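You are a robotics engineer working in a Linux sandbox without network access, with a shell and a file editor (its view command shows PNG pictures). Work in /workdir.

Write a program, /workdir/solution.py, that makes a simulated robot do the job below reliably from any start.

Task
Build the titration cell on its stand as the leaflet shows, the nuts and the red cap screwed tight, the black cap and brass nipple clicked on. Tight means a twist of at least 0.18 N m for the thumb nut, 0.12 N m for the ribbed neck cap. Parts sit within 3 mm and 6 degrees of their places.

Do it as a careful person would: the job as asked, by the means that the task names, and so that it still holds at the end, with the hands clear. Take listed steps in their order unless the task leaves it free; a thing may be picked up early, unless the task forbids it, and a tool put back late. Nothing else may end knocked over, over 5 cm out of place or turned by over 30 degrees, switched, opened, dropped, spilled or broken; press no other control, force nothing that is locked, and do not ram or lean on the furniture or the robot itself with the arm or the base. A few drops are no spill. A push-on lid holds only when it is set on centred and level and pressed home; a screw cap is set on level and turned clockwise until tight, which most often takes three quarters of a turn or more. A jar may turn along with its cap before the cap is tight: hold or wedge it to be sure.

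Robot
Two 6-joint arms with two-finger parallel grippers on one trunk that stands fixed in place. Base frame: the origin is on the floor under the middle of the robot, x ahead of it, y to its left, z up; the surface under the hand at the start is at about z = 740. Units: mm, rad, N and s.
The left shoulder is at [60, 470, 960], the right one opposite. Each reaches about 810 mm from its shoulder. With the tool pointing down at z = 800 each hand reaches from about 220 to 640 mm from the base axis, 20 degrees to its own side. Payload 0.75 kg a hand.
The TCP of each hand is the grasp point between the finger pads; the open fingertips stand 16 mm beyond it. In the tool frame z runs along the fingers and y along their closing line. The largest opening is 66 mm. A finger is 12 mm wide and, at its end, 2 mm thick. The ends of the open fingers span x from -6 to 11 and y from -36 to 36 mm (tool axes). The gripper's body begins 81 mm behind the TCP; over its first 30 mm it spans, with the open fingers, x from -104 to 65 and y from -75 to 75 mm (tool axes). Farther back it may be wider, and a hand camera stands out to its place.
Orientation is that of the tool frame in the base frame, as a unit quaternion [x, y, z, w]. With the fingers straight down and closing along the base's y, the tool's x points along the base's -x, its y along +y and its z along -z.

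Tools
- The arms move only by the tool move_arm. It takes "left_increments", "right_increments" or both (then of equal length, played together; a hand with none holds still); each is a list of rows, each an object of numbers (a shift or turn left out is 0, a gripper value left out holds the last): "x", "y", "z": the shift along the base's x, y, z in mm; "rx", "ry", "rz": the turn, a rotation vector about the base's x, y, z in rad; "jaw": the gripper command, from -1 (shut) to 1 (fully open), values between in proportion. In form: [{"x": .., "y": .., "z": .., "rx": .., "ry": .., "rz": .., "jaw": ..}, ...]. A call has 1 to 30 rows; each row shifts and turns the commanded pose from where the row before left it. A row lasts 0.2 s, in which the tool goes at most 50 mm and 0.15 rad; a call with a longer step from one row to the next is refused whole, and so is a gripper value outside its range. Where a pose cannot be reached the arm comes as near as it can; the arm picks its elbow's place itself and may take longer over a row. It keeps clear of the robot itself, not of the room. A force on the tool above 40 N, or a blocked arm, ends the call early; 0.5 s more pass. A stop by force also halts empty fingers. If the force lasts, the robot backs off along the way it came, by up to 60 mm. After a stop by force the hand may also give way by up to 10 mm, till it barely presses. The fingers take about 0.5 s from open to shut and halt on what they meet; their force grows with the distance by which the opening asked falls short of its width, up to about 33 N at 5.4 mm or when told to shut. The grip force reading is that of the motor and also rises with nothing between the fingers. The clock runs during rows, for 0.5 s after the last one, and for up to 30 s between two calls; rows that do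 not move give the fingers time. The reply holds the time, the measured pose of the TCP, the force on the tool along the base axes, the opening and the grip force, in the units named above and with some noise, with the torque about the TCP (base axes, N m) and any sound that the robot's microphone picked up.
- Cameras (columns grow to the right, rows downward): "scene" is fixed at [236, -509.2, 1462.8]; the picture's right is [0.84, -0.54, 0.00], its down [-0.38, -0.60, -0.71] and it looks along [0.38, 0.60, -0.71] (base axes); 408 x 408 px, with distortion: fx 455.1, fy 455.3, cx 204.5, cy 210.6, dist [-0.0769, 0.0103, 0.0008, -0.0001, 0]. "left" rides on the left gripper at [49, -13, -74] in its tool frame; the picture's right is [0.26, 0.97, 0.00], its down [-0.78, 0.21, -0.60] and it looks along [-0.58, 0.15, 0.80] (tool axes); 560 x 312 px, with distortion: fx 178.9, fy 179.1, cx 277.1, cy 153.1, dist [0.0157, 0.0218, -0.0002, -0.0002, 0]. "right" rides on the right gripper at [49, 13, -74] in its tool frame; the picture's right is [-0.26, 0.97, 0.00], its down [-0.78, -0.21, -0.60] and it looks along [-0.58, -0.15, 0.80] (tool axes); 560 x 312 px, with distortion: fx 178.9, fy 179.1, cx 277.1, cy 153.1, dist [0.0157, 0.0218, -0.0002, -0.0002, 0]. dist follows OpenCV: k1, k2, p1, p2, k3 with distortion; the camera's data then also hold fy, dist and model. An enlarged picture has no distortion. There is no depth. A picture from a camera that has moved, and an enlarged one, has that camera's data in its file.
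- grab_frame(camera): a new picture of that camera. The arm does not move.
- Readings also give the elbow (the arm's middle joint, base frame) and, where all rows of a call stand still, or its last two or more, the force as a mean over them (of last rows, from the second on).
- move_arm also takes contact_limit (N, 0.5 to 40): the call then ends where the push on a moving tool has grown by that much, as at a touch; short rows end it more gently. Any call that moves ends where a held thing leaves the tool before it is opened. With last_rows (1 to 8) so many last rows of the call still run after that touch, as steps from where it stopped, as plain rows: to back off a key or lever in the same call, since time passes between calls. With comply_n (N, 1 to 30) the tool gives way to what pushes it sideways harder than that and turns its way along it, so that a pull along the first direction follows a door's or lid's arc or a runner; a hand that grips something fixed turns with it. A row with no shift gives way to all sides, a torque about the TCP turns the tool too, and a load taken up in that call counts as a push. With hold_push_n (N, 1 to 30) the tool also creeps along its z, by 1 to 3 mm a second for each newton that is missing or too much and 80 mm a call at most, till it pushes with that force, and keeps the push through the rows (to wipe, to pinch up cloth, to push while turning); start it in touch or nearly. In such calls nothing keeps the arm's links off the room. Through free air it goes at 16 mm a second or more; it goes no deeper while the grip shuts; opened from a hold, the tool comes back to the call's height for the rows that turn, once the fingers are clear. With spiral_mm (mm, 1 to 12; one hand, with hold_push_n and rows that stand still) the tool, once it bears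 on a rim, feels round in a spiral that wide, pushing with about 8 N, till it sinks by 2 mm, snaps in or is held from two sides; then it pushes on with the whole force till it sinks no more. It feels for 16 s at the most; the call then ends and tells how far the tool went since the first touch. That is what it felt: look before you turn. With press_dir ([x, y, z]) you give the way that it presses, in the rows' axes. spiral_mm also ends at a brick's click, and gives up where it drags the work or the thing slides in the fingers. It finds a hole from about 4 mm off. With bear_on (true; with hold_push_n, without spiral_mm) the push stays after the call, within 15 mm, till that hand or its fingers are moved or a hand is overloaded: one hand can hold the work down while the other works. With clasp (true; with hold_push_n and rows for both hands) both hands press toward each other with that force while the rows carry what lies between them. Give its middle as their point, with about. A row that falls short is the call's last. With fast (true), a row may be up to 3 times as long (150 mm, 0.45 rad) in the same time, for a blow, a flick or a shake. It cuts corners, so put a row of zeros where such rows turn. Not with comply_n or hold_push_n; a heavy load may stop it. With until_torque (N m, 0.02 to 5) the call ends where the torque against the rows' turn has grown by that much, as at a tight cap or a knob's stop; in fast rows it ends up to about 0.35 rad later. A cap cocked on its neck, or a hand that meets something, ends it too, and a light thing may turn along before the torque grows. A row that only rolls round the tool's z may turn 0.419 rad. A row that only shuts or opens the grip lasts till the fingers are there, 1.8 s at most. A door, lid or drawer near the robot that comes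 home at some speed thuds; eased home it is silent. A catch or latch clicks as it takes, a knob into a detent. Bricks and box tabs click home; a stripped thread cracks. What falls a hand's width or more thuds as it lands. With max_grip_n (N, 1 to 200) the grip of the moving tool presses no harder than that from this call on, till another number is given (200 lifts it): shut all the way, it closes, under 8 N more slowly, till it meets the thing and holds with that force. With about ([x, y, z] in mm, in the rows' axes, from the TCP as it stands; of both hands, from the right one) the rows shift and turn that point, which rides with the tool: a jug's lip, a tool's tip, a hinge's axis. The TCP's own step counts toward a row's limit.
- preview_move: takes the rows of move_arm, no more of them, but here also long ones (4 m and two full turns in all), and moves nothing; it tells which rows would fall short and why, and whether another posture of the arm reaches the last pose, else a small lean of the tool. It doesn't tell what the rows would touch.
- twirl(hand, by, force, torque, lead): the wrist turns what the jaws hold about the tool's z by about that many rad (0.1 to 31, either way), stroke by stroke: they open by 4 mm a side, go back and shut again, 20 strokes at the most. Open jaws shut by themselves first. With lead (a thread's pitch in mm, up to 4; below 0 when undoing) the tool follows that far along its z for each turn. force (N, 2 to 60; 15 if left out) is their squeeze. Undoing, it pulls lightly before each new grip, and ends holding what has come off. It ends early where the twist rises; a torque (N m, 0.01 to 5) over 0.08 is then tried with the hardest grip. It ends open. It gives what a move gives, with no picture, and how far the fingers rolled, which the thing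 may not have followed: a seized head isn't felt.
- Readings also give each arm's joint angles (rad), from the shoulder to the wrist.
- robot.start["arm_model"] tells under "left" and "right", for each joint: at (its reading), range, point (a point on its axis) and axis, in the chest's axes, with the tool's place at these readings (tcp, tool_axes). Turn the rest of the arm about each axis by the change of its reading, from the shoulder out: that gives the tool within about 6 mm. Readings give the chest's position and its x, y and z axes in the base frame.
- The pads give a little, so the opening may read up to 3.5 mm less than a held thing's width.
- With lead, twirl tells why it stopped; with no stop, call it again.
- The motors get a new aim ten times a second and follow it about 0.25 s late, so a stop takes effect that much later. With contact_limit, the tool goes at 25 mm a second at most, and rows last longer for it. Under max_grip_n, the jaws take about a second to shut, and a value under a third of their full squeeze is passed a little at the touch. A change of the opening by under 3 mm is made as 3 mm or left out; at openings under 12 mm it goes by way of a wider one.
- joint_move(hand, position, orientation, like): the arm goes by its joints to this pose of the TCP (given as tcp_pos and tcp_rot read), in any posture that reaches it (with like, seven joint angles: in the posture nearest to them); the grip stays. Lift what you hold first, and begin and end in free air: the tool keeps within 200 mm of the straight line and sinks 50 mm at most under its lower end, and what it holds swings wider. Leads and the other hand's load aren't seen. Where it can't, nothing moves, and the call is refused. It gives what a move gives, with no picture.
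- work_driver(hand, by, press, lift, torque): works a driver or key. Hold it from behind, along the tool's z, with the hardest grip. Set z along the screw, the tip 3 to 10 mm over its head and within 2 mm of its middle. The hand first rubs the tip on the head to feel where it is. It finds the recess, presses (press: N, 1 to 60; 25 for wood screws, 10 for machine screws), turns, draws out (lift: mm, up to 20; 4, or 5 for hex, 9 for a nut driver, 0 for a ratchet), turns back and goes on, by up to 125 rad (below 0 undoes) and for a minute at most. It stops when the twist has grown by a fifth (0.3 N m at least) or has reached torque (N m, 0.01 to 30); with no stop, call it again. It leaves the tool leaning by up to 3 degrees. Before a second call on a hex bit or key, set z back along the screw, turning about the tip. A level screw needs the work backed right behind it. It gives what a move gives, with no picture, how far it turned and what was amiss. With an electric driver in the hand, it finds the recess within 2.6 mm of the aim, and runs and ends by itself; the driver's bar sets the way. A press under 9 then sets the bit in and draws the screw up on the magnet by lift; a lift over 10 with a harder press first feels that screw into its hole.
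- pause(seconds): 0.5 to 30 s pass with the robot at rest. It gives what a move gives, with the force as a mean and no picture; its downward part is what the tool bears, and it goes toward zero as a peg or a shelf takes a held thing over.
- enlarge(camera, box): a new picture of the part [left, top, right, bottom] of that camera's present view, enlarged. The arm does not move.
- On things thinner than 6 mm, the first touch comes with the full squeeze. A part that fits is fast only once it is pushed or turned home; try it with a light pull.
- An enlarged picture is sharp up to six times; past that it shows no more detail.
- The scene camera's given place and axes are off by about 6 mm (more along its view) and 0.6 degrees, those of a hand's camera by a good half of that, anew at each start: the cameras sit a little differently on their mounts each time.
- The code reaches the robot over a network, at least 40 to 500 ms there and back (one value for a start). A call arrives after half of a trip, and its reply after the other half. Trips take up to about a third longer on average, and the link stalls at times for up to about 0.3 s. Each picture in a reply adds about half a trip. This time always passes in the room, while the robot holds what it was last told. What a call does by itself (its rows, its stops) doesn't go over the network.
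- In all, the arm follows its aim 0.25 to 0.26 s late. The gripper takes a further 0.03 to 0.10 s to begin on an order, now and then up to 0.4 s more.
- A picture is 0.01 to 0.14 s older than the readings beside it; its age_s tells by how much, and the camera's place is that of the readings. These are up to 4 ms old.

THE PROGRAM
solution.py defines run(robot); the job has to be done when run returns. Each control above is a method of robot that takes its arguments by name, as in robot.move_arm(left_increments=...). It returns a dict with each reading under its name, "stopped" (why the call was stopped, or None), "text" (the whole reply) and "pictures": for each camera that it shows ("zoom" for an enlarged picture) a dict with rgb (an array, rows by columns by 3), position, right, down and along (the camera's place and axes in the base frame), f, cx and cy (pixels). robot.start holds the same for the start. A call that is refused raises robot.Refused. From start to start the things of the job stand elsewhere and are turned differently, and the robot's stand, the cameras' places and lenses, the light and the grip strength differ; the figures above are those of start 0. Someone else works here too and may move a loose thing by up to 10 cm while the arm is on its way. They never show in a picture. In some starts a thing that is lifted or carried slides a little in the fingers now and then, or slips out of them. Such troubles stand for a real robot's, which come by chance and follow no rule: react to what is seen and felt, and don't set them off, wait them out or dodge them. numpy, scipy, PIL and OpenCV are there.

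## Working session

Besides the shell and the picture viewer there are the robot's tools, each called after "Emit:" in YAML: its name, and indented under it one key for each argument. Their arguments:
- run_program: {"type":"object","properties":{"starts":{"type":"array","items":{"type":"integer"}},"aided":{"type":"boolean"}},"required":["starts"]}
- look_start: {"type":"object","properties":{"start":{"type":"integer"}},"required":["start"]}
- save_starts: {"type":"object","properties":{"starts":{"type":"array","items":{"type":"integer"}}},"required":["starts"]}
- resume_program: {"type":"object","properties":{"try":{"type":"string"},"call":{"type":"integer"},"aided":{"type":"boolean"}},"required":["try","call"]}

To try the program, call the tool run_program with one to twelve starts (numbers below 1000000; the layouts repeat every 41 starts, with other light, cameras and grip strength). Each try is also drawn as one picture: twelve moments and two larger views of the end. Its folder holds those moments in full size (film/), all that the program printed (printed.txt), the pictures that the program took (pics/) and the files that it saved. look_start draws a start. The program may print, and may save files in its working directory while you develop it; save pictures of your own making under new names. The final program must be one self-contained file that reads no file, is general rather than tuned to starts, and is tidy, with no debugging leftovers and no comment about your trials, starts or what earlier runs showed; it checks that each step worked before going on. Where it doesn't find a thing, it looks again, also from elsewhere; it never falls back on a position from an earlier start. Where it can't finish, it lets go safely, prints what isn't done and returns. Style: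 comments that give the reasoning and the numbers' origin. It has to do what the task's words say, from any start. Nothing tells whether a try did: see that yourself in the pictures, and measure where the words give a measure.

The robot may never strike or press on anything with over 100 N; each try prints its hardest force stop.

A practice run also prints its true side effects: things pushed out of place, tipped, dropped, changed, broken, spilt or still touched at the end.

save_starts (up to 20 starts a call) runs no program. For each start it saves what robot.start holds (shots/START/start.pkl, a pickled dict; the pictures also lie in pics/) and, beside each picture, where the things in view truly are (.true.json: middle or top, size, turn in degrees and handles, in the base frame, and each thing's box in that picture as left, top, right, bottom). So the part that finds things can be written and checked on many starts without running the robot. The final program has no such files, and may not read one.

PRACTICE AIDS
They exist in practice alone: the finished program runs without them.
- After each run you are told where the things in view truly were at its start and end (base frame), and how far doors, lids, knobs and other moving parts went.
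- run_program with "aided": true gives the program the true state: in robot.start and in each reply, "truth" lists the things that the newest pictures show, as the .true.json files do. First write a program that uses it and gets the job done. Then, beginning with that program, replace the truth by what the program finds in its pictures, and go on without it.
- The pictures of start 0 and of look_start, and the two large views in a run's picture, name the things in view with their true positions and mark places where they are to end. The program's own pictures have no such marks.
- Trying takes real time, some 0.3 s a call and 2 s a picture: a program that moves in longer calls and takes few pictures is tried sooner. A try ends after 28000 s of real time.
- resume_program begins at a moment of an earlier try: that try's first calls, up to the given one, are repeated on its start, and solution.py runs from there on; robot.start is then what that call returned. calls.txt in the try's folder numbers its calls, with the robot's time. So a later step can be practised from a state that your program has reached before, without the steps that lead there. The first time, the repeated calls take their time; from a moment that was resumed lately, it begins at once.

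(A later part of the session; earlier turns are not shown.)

```bash
cd /workdir; cat dev/go.py dev/stub.py dev/build.py; cat src/20_parts.py
```

```text
from harness import *
import traceback,glob,re
class Rig(Dev,Job):
    stop=None
    def save(s,name):
        Dev.save(s,name.replace(' ','_'))
        if name==s.stop: raise KeyboardInterrupt
    def work(s):
        if not hasattr(s,'done'): s.done=[]
        if not hasattr(s,'to_do'): s.to_do=[n for n in [*POCKETS,*LOOSE,*HOLES] if n not in s.done]
        if not s.done:
            s.survey(); s.done.append('survey'); s.save('survey')
        stand=s.named['stand']
        if 'stand' not in s.done:
            s.persist(stand,None,lambda: s.pull_near(stand)); s.done.append('stand'); s.save('stand')
        for step in s.steps():
            if step[1] not in s.done:
                s.fit_part(*step); s.done.append(step[1]); s.save(step[1])
        s.withdraw()
def homes(g):
    for t in g.named.values():
        if isinstance(t.home,tuple): t.home=Seat(*t.home,6 if t.home[0].name=='tray' else -t.kind.foot)
def resume(robot,run,name):
    d=glob.glob('/workdir/runs/%s'%run)[0]; n=int(re.findall(r'SAVED %s call (\d+)'%name,open(d+'/log.txt').read())[-1])
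    g=restore(d+'/state_%s.pkl'%name,robot,n)
    kinds={'stand':STAND,'tray':TRAY,'rack':RACK,'leaflet':LEAFLET,**LOOSE,**{k:v[0] for k,v in {**POCKETS,**HOLES}.items()}}
    for k,t in g.named.items(): t.kind=kinds[k]; t.grip=t.kind.grip
    homes(g)
    return g
def go(robot,stop=None,state=None):
    if state: g=resume(robot,*state)
    else: g=Rig(Log(robot))
    g.stop=stop
    if not hasattr(g,'flaws'): g.flaws=set()
    try: g.work(); print('ALL DONE',g.flaws)
    except KeyboardInterrupt: print('stopped after',stop)
    except Exception as e:
        g.log('FAILED',traceback.format_exc()); g.save('failed'); print('FAILED after',g.done[-1:],repr(e)); g.withdraw()
    g.log('cpu',time.process_time())
    return g
import sys; sys.path.insert(0,'/workdir/dev')
from go import *
def run(robot): go(robot)
import glob,sys,re
def text(upto='99'):
    return ''.join(open(f).read() for f in sorted(glob.glob('/workdir/src/*.py')) if f.split('/')[-1][:2]<=upto)
def final():
    return ''.join(l for l in text().splitlines(True) if not re.match(r'\s*self\.(log|save)\(',l))
if __name__=='__main__':
    open('/workdir/dev/core.py','w').write(text())
    if len(sys.argv)>1: open('/workdir/solution.py','w').write(final()); compile(final(),'solution.py','exec')


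def skin(solid, step):
    """Points about `step` apart on a solid's surface."""
    found = []
    if isinstance(solid, Lathe):
        for corner, side in zip(solid.profile, solid.sides):
            for r, z in np.linspace(corner, corner + side, 2 + int(norm(side) / step))[1:]:
                a = np.linspace(0, 2 * np.pi, 1 + int(2 * np.pi * r / step), endpoint=False)
                found.append(solid.at + np.c_[r * np.cos(a), r * np.sin(a), z + 0 * a])
        return np.vstack(found)
    for triangle in solid.corners[solid.mesh.simplices]:
        n = 1 + int(2 * norm(triangle - triangle[[1, 2, 0]]).max() / step)
        found.append(np.array([(i, j, n - i - j) for i in range(n + 1) for j in range(n + 1 - i)]) / n @ triangle)
    P = np.vstack(found)
    return np.vstack([solid.corners, P[np.unique((P // step).astype(int), axis=0, return_index=True)[1]]])


# ----------------------------------------------------------------------------
# The parts. Their sizes were measured by fitting outlines to enlarged pictures.
# A part's origin lies on its axis, in the face that bears it when it is fitted.
# ----------------------------------------------------------------------------

TABLE = 740.0


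class Grip:
    """Where the fingers take a thing.

    band: the heights between which they may hold it.  width: its thickness there.
    at: the upright line that they close on.  wall: or the radius of a wall round
    that line.  end: 1 if they can only come from its top, -1 if from its bottom or side.
    """

    def __init__(self, band, width, at=(0, 0), wall=0.0, end=0):
        self.band, self.width, self.at, self.wall, self.end = band, width, at, wall, end

    def places(self, R):
        """For a hand turned so in the thing's axes, where it has the middle of its
        pads (x = 3.5) on the line and their lowest corner at the foot of the band.
        The tips go well past the line; short of it they squeeze a round thing out."""
        low, high = self.band
        middle, past, cos, sin = (low + min(high, low + 16)) / 2, 8, -R[2, 2], norm(R[:2, 2])
        if self.end * cos < -0.05 or (self.wall and abs(cos) < 0.6):
            return []      # the rest of the thing is in a finger's way
        if cos > 0.5:
            past = max((middle - low - 5 * sin) / cos, 4.5)
            middle = low + 5 * sin + past * cos
        return [np.r_[self.at - y * unit(R[:2, 1]), middle] - R @ [3.5, 0, 16 - past] for y in {self.wall, -self.wall}]


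class Kind:
    """What is alike in all things of one sort.

    colour: what catches the eye on it, if anything does.  patch: the middle and
    radius of that, if it is not the whole.  keyed: its turn about z matters.
    bold: how strong its edges are against those of most things.  spare: a grip
    for when it has fallen so that no hand gets to the first one.
    """

    def __init__(self, solids, grip=None, colour=None, patch=None, keyed=False, bold=1.0, spare=None):
        self.solids, self.grip, self.colour, self.keyed, self.bold = solids, grip, colour, keyed, bold
        self.grips = [grip, spare] if spare else [grip]
        self.skin = np.vstack([skin(s, 3 + np.ptp(s.corners[:, 0]) / 30) for s in solids])
        self.foot, self.top = self.skin[:, 2].min(), self.skin[:, 2].max()
        self.radius = norm(self.skin[:, :2]).max()
        self.patch = np.array(patch or (0, 0, (self.foot + self.top) / 2, self.radius))

    def rests(self):
        """The turns in which it can lie on a level top: upright, on its side, upside
        down. On an end it stays only if it may lean by 11 degrees without toppling."""
        if self.keyed:
            return [np.eye(3)]
        outline = np.c_[norm(self.skin[:, :2]), self.skin[:, 2] - self.skin[:, 2].mean()].round(2)
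        hull, faces = ConvexHull(np.vstack([outline, outline * [-1, 1]])), []
        for ends, (out, up, offset) in zip(hull.points[hull.simplices], hull.equations):
            along = ends @ [up, -out]
            faces.append((min(-along.min(), along.max()) / -offset, np.arctan2(out, -up)))
        side = max(face for face in faces if 1 < face[1] < 2.1)[1]
        ends = [abs(angle) for margin, angle in faces if margin > 0.2 and abs(np.sin(angle)) < 0.01]
        return [ry(angle) for angle in sorted([side, *ends])]

    def leans(self):
        """First guesses for how it lies when it is propped up on something."""
        return [np.eye(3)] if self.keyed else [ry(angle * DEG) for angle in range(10, 180, 20)]


def tube(bore, outside, low, high, **options):
    return Lathe([(bore, low), (outside, low), (outside, high), (bore, high)], **options)


def rod(*outline, **options):
    """A solid through these (radius, height) corners, from the bottom up."""
    return Lathe([(0, outline[0][1]), *outline, (0, outline[-1][1])], **options)


def mark(radius, height, x, y):
    """A circle that shows on a face."""
    return Lathe([(0, height - 0.1), (radius, height), (0, height)], (x, y, 0), glass=True)


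# Colours as View.tints measures them against the bench top.
BLACK, BLUE, BRASS = (0.05, -0.03, -0.42), (-0.39, 0.54, -0.3), (0.27, -0.72, -0.18)
GREEN, ORANGE, RED = (-0.65, -0.45, -0.33), (0.63, -1.0, -0.12), (1.05, 0.0, -0.25)
PALE_BLUE, TAN, YELLOW = (-0.19, 0.28, -0.16), (0.18, -0.32, -0.11), (0.24, -1.22, -0.17)

PORTS = {"green": (-16.5, -16.5), "yellow": (16.5, 16.5), "blue": (-16.5, 16.5)}
NECK = (16.5, -16.5)
POSTS = ((-55, 0), (55, 0))

STAND = Kind([Block((-74.9, -64.8, 0), (74.9, 64.8, 40), rounding=3.8),
              Lathe([(26.53, 40), (33.8, 40), (33.8, 52), (28.45, 52), (26.53, 50)])]
             + [rod((3.95, 40), (3.95, 144.7), (2.8, 147), at=(*at, 0)) for at in POSTS],
             Grip((43, 52), 7.3, wall=30.15), BLACK, (0, 0, 47, 40), keyed=True)
TRAY = Kind([Block((-105.4, -52.4, 0), (110, 47.9, 10))], None, PALE_BLUE, (0, 0, 10, 70), keyed=True)
RACK = Kind([Block((-105, -20, 78), (105, 20, 89.7)), Block((-105, -35, 0), (105, 35, 7)),
             Block((-105, -20, 7), (-97, 20, 78)), Block((97, -20, 7), (105, 20, 78))],
            None, YELLOW, (75, 0, 102, 12), keyed=True)      # its patch is the indicator in it
LEAFLET = Kind([Block((0, -211, 0), (3, 211, 303))], keyed=True)

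HEAD = Kind([Block((-37, -37, 0), (37, 37, 14)), Block((37, -17, 0), (71, 17, 14)),
             Block((-71, -17, 0), (-37, 17, 14)), tube(5.3, 7.5, 14, 28, at=(*NECK, 0), plain=(0,))]
            + [mark(4.6, 14, *at) for at in POSTS]
            + [mark(r, 14, *at) for at in PORTS.values() for r in (8.63, 14.45)],
            Grip((16.5, 28), 15.5, at=NECK), YELLOW, (*PORTS["yellow"], 14, 18), keyed=True)
CUP = Kind([Lathe([(0, 0), (25, 0), (25, 16), (33, 28), (33, 74.6), (31, 74.6), (31, 29), (23, 17), (23, 3), (0, 3)],
                  glass=True, plain=(2, 3, 5, 6, 7, 8), lines=[(33, z) for z in (34.5, 46.5, 58.5)])],
           Grip((62, 74.6), 3.5, wall=32, end=1), bold=0.85, spare=Grip((0, 14), 52, end=-1))
GASKET = Kind([Lathe([(35.2, -6), (37.4, -6), (37.4, 3.9), (30.2, 3.9), (30.2, 0), (35.2, 0)])],
              Grip((-0.3, 3.9), 7.2, wall=33.8), ORANGE, (0, 0, 0, 45), bold=1.2)
SPACER = Kind([Lathe([(4.4, 0), (8.95, 0), (8.95, 79.3), (6.2, 79.3), (4.4, 77)])], Grip((52, 75), 17.8),
              patch=(0, 0, 40, 24))
STIR_BAR = Kind([rod((2.2, 0), (3.85, 1.3), (4.45, 4), (4.45, 21), (3.85, 23.7), (2.2, 25), plain=(3, 4))],
                Grip((8, 17), 8.9), patch=(0, 0, 12.5, 9))
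NUT = Kind([Lathe([(4.32, 0), (7.8, 0), (7.8, 5), (13.7, 5), (13.7, 15.9), (4.32, 15.9)])],
           Grip((3.5, 15.7), 27.6), BLACK)
SEPTUM = Kind([rod((3.4, -9.15), (4.44, -8.2), (4.44, 0), (7.32, 0), (7.32, 5.7))],
              Grip((0, 5.7), 14.6), TAN, bold=0.9)
RED_CAP = Kind([Lathe([(8.3, 0), (12.42, 0), (12.42, 19.75), (4.4, 19.75), (4.4, 16.3), (8.3, 16.3)])],
               Grip((6, 19.7), 24.8), RED)
SLEEVE = Kind([Lathe([(5.65, -12.1), (7.1, -12.1), (8.23, -11.07), (8.23, 0), (10.46, 0), (10.46, 8.85), (7.2, 8.85),
                      (5.65, 7.35)])], Grip((1.5, 8.8), 20.9))
GAS_INLET = Kind([rod((8.8, 0), (8.8, 19.8), (3.85, 19.8), (3.85, 26.7), (2.8, 27.9)),
                  rod((2.6, -74.1), (2.6, -25.6), (5.3, -22), (5.3, 0))], Grip((6, 19.7), 17.7), GREEN, (0, 0, 10, 11))
INDICATOR = Kind([rod((8.88, 0), (8.88, 23.75), (3.9, 23.75), (3.9, 30.7), (2.9, 31.9)),
                  rod((3.6, -72.1), (5.15, -70.7), (5.15, 0), glass=True)],
                 Grip((8, 23.7), 17.8), YELLOW, (0, 0, 12, 11))
GENERATOR = Kind([Lathe([(0, 0), (9.38, 0), (9.38, 26.9), (6.2, 26.9), (5, 25.7), (5, 14), (0, 14)],
                        lines=[(9.38, 13.1)]),
                  rod((3.3, -74.4), (5.19, -72.9), (5.19, 0), glass=True)],
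                 Grip((10, 26.9), 18.8), BLUE, (0, 0, 13, 11))
NIPPLE = Kind([Lathe([(4.2, 0), (7.35, 0), (7.35, 12.9), (2.8, 12.9), (2.8, 21.5), (2.25, 24.8), (0, 24.8), (0, 9),
                      (4.2, 9)], plain=(4,), lines=[(7.35, 9.05)])], Grip((3, 12.7), 15), BRASS)
BLACK_CAP = Kind([Lathe([(4.2, 0), (7.97, 0), (7.97, 14.9), (6, 17), (0, 17), (0, 9), (4.2, 9)],
                        lines=[(7.97, 8.6)])], Grip((3.5, 14.9), 15.9), BLACK)
BEAD_TUBE = Kind([rod((3.7, -11.3), (4.7, -10.6), (4.7, 0), (8.15, 0), (10.45, 3.8), (10.45, 33.9), (7.85, 37.8),
                      plain=(5, 6)), tube(5.42, 7.75, 37.8, 47.8, glass=True)],
                 Grip((14, 32), 21), patch=(0, 0, 18, 18))
STOPPER = Kind([rod((3.9, -9.5), (4.74, -8.8), (4.74, 0), (7.85, 0), (7.85, 10.6), (6.6, 11.75))],
               Grip((2, 10.6), 15.7), bold=0.96)

# The tray's pockets, 55 mm apart and 6 deep, and the rack's holes, 50 mm apart.
POCKETS = {"first sleeve": (SLEEVE, -82.5, -27.5), "second sleeve": (SLEEVE, -27.5, -27.5),
           "third sleeve": (SLEEVE, 27.5, -27.5), "septum": (SEPTUM, 82.5, -27.5),
           "first spacer": (SPACER, -82.5, 27.5), "second spacer": (SPACER, -27.5, 27.5),
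           "stir bar": (STIR_BAR, 27.5, 27.5), "stopper": (STOPPER, 82.5, 27.5)}
HOLES = {"gas inlet": (GAS_INLET, -75), "generator": (GENERATOR, -25),
         "bead tube": (BEAD_TUBE, 25), "indicator": (INDICATOR, 75)}
# In the order of the search: what has been found is not taken for something smaller.
LOOSE = {"head": HEAD, "gasket": GASKET, "red cap": RED_CAP, "first nut": NUT, "second nut": NUT,
         "black cap": BLACK_CAP, "nipple": NIPPLE, "cup": CUP}

# The gripper in the tool's axes, carved from pictures of it. A finger's y
# counts from its inner face.
FINGER = Hull([(x, y, z) for z, xs, ys in (
    (16, (-1.5, 8.5), (0, 2)), (0, (-8, 12.5), (0, 8.5)), (-30, (-21, 22), (2, 22)),
    (-48, (-28, 30), (4, 25.5)), (-70, (-21, 22), (5, 27))) for x in xs for y in ys])
PALM = [Hull([(i * x, j * y, z) for x, y in ((22, 75), (38, 30)) for i in (1, -1) for j in (1, -1)
              for z in (-70, -106)]),
        Block((-38, -32, -200), (38, 32, -106), drawn=False),
        Block((-104, -30, -150), (-38, 30, -92), drawn=False),
        Block((40, -24, -92), (63, 24, -68), drawn=False)]
FINGER_SKIN = np.vstack([(P := skin(FINGER, 2.5))[P[:, 2] > -5], (P := skin(FINGER, 6))[P[:, 2] <= -5]])
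PALM_SKIN = np.vstack([skin(solid, 9) for solid in PALM])
LINK = rod((45, -45), (45, 345), drawn=False)
```

```bash
cd /workdir; cat src/40_arm.py; ls runs | tail -60 | tr '\n' ' '; ls runs/078*
```

```text
# ----------------------------------------------------------------------------
# The arms.
# ----------------------------------------------------------------------------

# Link lengths and the upper arm's crook, as they follow from the joints'
# points in robot.start["arm_model"].
UPPER_ARM, FOREARM, HAND, CROOK = 305.85, 300.0, 199.8, 0.19597
OPENING = 66.0

# How far the real hand may be from the readings. The task's "2 to 6 degrees"
# are mostly fixed offsets of the joints, above all of the wrist's rolls; then come
# bending under the arm's weight (rad per N m) and the shoulder's place and lean.
ARM_SPREAD = [0.03, 0.03, 0.03, 0.045, 0.035, 0.045] + [0, 3e-4, 5e-4, 5e-3, 5e-3, 0] + [2, 2, 2, 0.004, 0.004, 0]
# What that model leaves over; it is new after about 100 mm of travel.
SLACK_SPREAD = [0.25] * 3 + [0.0015] * 3

# A joint stops short of its aim: it sags (rad per N m of weight), and its
# friction holds it back against the way it moves (rad, and rad per N m).
# These are first guesses; Arm.lag learns the rest from the readings.
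SAG = np.array([0, -2.4, -1.3, -15, 0, 0]) / 1000
DRAG = np.array([2.6, 7.0, 7.5, 2.0, 3.0, 3.0]) / 1000
LOAD_DRAG = np.array([0, 1.2, 0, 0, 0, 0]) / 1000
# The joints' stiffness (N m per rad), from their lag while the hand presses.
STIFFNESS = np.array([180, 250, 550, 25, 40, 19])


class Arm:
    """Steers the real hand, not the command, and is the frame of that hand."""
    parent = None
    rides_on = Frame.rides_on
    point = Frame.point

    def __init__(self, robot, belief, side):
        self.robot, self.side, self.sign = robot, side, 1 if side == "right" else -1
        model = robot.start["arm_model"][side]
        self.shoulder = np.add(model["point"][1], robot.start["chest position"])
        self.limits = np.delete(model["range"], 2, 0)      # the third joint is a dummy
        # Near a straight wrist its two rolls race each other, and the hand strays
        # from its readings by degrees. The wrist is therefore kept bent one way.
        self.limits[4, 0] = 0.31
        self.q = np.delete(model["at"], 2)
        self.gap, self.force = robot.start[side + "_finger_gap"], np.zeros(3)
        self.errors = np.zeros(len(ARM_SPREAD) + len(SLACK_SPREAD))
        belief.enlist(self, ARM_SPREAD + SLACK_SPREAD)
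        self.way, self.lag = np.ones(6), np.zeros((2, 6))
        self.aim = self.command = self.other = None
        self.held = 0.0      # the opening with which it holds a thing
        self.shut = self.snapped = False

    # --- kinematics ---

    def chain(self, q):
        """The hand's pose, and each joint's axis and a point on it."""
        swung = rz(self.sign * q[0])
        elbow = self.shoulder + swung @ ry(q[1] + CROOK)[:, 2] * UPPER_ARM
        fore = swung @ ry(q[1] + q[2])
        wrist = elbow + fore[:, 2] * FOREARM
        rolled = fore @ rz(self.sign * q[3])
        R = rolled @ ry(q[4]) @ rz(self.sign * q[5])
        axes = np.array([self.sign * EZ, swung[:, 1], swung[:, 1],
                         self.sign * fore[:, 2], rolled[:, 1], self.sign * R[:, 2]])
        pivots = np.array([self.shoulder, self.shoulder, elbow, wrist, wrist, wrist])
        return wrist + R[:, 2] * HAND, R, axes, pivots

    def rates(self, q):
        p, _, axes, pivots = self.chain(q)
        return np.vstack([np.cross(axes, p - pivots).T, axes.T])

    def weight(self, q):
        """Torque of the arm's weight at each joint (N m), from rough masses (kg)."""
        _, R, axes, pivots = self.chain(q)
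        shoulder, elbow, wrist = pivots[1:4]
        places = np.array([(shoulder + elbow) / 2, (elbow + wrist) / 2, wrist, wrist + 80 * R[:, 2]])
        masses = np.array([1.2, 1.0, 0.4, 0.9]) * (np.arange(6)[:, None] <= [1, 2, 3, 5])
        moments = masses @ places - masses.sum(1)[:, None] * pivots
        return -9.81e-3 * (moments[:, 1] * axes[:, 0] - moments[:, 0] * axes[:, 1])

    def bent(self, q):
        return q + self.errors[:6] + self.errors[6:12] * self.weight(q)

    def pose(self, q=None):
        """Where the real hand is at these readings."""
        p, R, _, _ = self.chain(self.bent(self.q if q is None else q))
        W, e = turn(self.errors[15:18]), self.errors
        return self.shoulder + W @ (p - self.shoulder) + e[12:15] + e[18:21], turn(e[21:]) @ W @ R

    def solve(self, p, R):
        """The readings at which the real hand has this pose; None if out of reach."""
        W, e = turn(self.errors[15:18]), self.errors
        R = W.T @ turn(-e[21:]) @ R
        wrist = (p - e[12:15] - e[18:21] - self.shoulder) @ W - R[:, 2] * HAND
        cos = (wrist @ wrist - UPPER_ARM ** 2 - FOREARM ** 2) / (2 * UPPER_ARM * FOREARM)
        # Nearly straight, the elbow answers a mm with a degree; folded up, the
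        # hand comes too near the upper arm and the trunk.
        if not -0.75 < cos < 0.985:
            return None
        bend = np.arccos(cos)
        rise = (np.arctan2(norm(wrist[:2]), wrist[2])
                - np.arctan2(FOREARM * np.sin(bend), UPPER_ARM + FOREARM * cos))
        M = (rz(bearing(wrist)) @ ry(rise + bend)).T @ R
        q = np.array([self.sign * bearing(wrist), rise - CROOK, bend + CROOK,
                      self.sign * bearing(M[:, 2]), lean(M), self.sign * np.arctan2(M[2, 1], -M[2, 0])])
        q = q - (self.bent(q) - q)
        return q if ((q > self.limits[:, 0] + 0.03) & (q < self.limits[:, 1] - 0.03)).all() else None

    def strain(self, q):
        """How awkward a posture is, counted like mm of clearance: a nearly straight elbow
        or wrist, a forearm rolled over, and most of all a joint with no way left to go."""
        if q is None:
            return np.inf
        bend, spare = q[2] - CROOK, np.minimum(q - self.limits[:, 0], self.limits[:, 1] - q).min()
        return (12 * max(0, 0.65 - bend) + 10 * max(0, 0.55 - q[4]) + 0.5 * abs(q[3])
                + 80 * max(0, 0.35 - bend, 0.13 - spare))

    def jacobian(self, about):
        J = np.zeros((6, len(self.belief.cov)))
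        p = self.pose()[0]
        at_hand = twist_map(p, np.eye(3), about)
        joints = at_hand @ self.rates(self.bent(self.q))
        J[:, self.states] = np.hstack([joints, joints * self.weight(self.q),
                                       twist_map(self.shoulder, np.eye(3), about), at_hand])
        return J

    def absorb(self, change):
        self.errors += change

    def bodies(self, q=None):
        """Its two fingers, its palm and its two links."""
        q = self.q if q is None else q
        (p, R), joints = self.pose(q), self.chain(self.bent(q))[3][1:4]
        return ([Body([FINGER], p + s * R[:, 1] * self.gap / 2, R * [1, s, 1]) for s in (1, -1)] + [Body(PALM, p, R)]
                + [Body([LINK], a, swing(EZ, unit(b - a))) for a, b in zip(joints, joints[1:])])

    def sharpened(self, q, p, R=None):
        """Joint readings come in whole mrad; a pose read with them is finer."""
        p0, R0, _, _ = self.chain(q)
        J = self.rates(q)
        A, b = [np.eye(6) / 4e-4, J[:3] / 0.08], [np.zeros(6), (p - p0) / 0.08]
        if R is not None:
            A, b = [np.eye(6) / 4e-3, J[:3] / 0.05, J[3:] / 2e-4], [b[0], (p - p0) / 0.05, rotvec(R @ R0.T) / 2e-4]
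        return q + np.linalg.lstsq(np.vstack(A), np.concatenate(b), rcond=None)[0]

    def note(self, reply):
        q = self.sharpened(np.delete(reply[self.side + "_joint angles"], 2), reply[self.side + "_tcp_pos"])
        keep = np.exp(-norm(self.rates(q) @ (q - self.q) * [1, 1, 1, 200, 200, 200]) / 100)
        self.belief.fade(slice(self.states.stop - 6, self.states.stop), keep, SLACK_SPREAD)
        self.errors[18:] *= keep
        self.q, self.gap = q, reply[self.side + "_finger_gap"]
        self.force = np.array(reply.get(self.side + "_mean force", reply[self.side + "_ft_force"]))

    # --- motion ---

    def call(self, name, **arguments):
        try:
            reply = getattr(self.robot, name)(**arguments)
        except self.robot.Refused as refusal:
            raise Hitch("the robot refused a move: %s" % refusal)
        self.note(reply)
        self.other.note(reply)
        self.snapped |= "snap" in reply["text"]
        return reply

    def lead(self, q, push=np.zeros(3)):
        """By how much the aim has to be ahead for the joints to come to q and push so.
        A goal beyond what the hand touches would not do for a push: the shoulder
        stays behind, the wrist goes on, and the push is askew."""
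        weight = self.weight(q)
        return (SAG * weight + self.way * (DRAG + LOAD_DRAG * abs(weight))
                + (self.lag[0] * (1 - self.way) + self.lag[1] * (1 + self.way)) / 2
                + push @ self.rates(q)[:3] / 1000 / STIFFNESS)

    def relax(self):
        """Aims at where the hand would stay without friction, so that it neither
        presses on what it holds nor creeps when it is shaken."""
        self.way = np.zeros(6)
        self.send(self.rows([self.q + self.lead(self.q)]))

    def anchor(self):
        """Rows only add to the command, which no reading gives. A joint move to where
        the hand is makes the command known; where that fails, the reading is near it.
        An elbow that has snapped through is bent back on the way."""
        self.aim = self.q + self.lead(self.q) + max(CROOK + 0.15 - self.q[2], 0) * np.array([0, -0.5, 1, 0, -0.5, 0])
        p, R, _, _ = self.chain(self.aim)
        try:
            failed = self.call("joint_move", hand=self.side, position=p.tolist(),
                               orientation=Rotation.from_matrix(R).as_quat().tolist(),
                               like=np.insert(self.aim, 2, 0).tolist())["stopped"]
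        except Hitch:
            failed = True
        self.aim = self.q if failed else self.aim
        self.command = self.chain(self.aim)[:2]

    def rows(self, aims, most=0.13):
        """Rows through these joint aims, split to stay under 50 mm and `most` rad."""
        rows = []
        for aim in aims:
            steps = np.array([self.rates(q) @ (aim - self.aim) for q in (self.aim, (self.aim + aim) / 2, aim)])
            count = 1 + int(max(norm(steps[:, :3]).max() / 42, norm(steps[:, 3:]).max() / most))
            for q in np.linspace(self.aim, aim, count + 1)[1:]:
                (p, R, _, _), (p0, R0) = self.chain(q), self.command
                # Rounded as the robot rounds them, or the command would drift.
                shift, spin = (p - p0).round(1), (rotvec(R @ R0.T) / DEG).round(2) * DEG
                self.command = p0 + shift, turn(spin) @ R0
                rows.append(dict(zip(("x", "y", "z", "rx", "ry", "rz"), np.r_[shift, spin].tolist())))
            self.aim = aim
        return rows

    def send(self, rows, **options):
        for first in range(0, len(rows), 30):
            reply = self.call("move_arm", **{self.side + "_increments": rows[first:first + 30]}, **options)
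            reply["stopped"] = reply["stopped"] or "out of reach" in reply["text"]
            if reply["stopped"]:
                self.anchor()
                break
        if self.gap < min(0.5 * self.held, 2.5):
            self.held = 0.0
            raise Hitch("it slipped out of the %s hand" % self.side)
        return reply

    def follow(self, path, learn=0.6, jaw=None, push=np.zeros(3)):
        """Through these readings, one to a row, with friction allowed for."""
        aims, last = [], self.q
        for q in path:
            self.way = np.where(abs(q - last) > 5e-4, np.sign(q - last), self.way)
            aims.append(q + self.lead(q, push))
            last = q
        rows = self.rows(aims)
        if jaw is not None and not self.held:
            rows[0]["jaw"], self.shut = float(2 * jaw / OPENING - 1), False
        if self.send(rows)["stopped"]:
            raise Hitch("the %s arm was stopped on its way" % self.side)
        # Each aim also has some chance error, so only a share of a miss is learnt.
        miss = learn * np.clip(path[-1] - self.q, -0.02, 0.02)
        self.lag = np.clip(self.lag + miss * (0.75 + np.outer([-0.25, 0.25], self.way)), -0.05, 0.05)

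    def bear(self, q, force):
        """Pushes straight down from q."""
        return self.send(self.rows([q + self.lead(q, -force * EZ)]))

    def roll(self, to, step, **options):
        """Turns the last joint alone, `step` rad to a row; the others rest on their friction."""
        return self.send(self.rows([np.r_[self.aim[:5], self.sign * to]], step), **options)

    def joint_path(self, start, goal, step=30):
        """Evenly in the joints, about `step` mm to a row."""
        change = goal - start
        span = max(norm(self.rates((start + goal) / 2)[:3] @ change), abs(change).max() * 250)
        return list(np.linspace(start, goal, 2 + int(span / step))[1:])

    def line(self, start, goal, step=10):
        """Straight from one pose to another; None if some of it is out of reach."""
        shift, spin = goal[0] - start[0], rotvec(goal[1] @ start[1].T)
        count = 1 + int(max(norm(shift), norm(spin) * 150) / step)
        path = [self.solve(start[0] + k * shift, turn(k * spin) @ start[1])
                for k in np.arange(1, count + 1) / count]
        return None if any(q is None for q in path) else path

    def eased(self, path):
        """The same path with its last step drawn out, so that nothing overshoots."""
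        before = path[-2] if len(path) > 1 else self.q
        return path[:-1] + [before + k * (path[-1] - before) for k in (0.6, 0.9, 1)]

    def jaw(self, opening):
        self.held, self.shut = 0.0, not opening
        self.send([{"jaw": float(2 * opening / OPENING - 1)}, {}])

    def let_go(self):
        if self.shut:
            self.jaw(min(self.gap + 10, OPENING))
106_start227 107_start178 108_start93 109_start1004 109_start1010 109_start1011 109_start1012 109_start1013 109_start1014 110_start2015 110_start2016 110_start2017 110_start2018 110_start2019 110_start2020 110_start2021 110_start2022 110_start2023 110_start2024 110_start2025 110_start2026 111_start2024 112_start2024 113_start2024 114_start2024 115_start2024 116_start2024 117_start2024 118_start1004 118_start135 118_start178 118_start2024 118_start227 118_start248 118_start93 118_start98 119_start1004 119_start2024 119_start227 119_start248 119_start93 119_start94 120_start1004 120_start2024 120_start227 120_start248 120_start93 120_start94 121_start3011 121_start3012 121_start3013 121_start3014 121_start3015 121_start3016 121_start3017 121_start3018 121_start3019 121_start3020 121_start3021 121_start3022 calls.txt
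film
film.png
fits
loads.txt
log.pkl
log.txt
pics
printed.txt
solution.py
```

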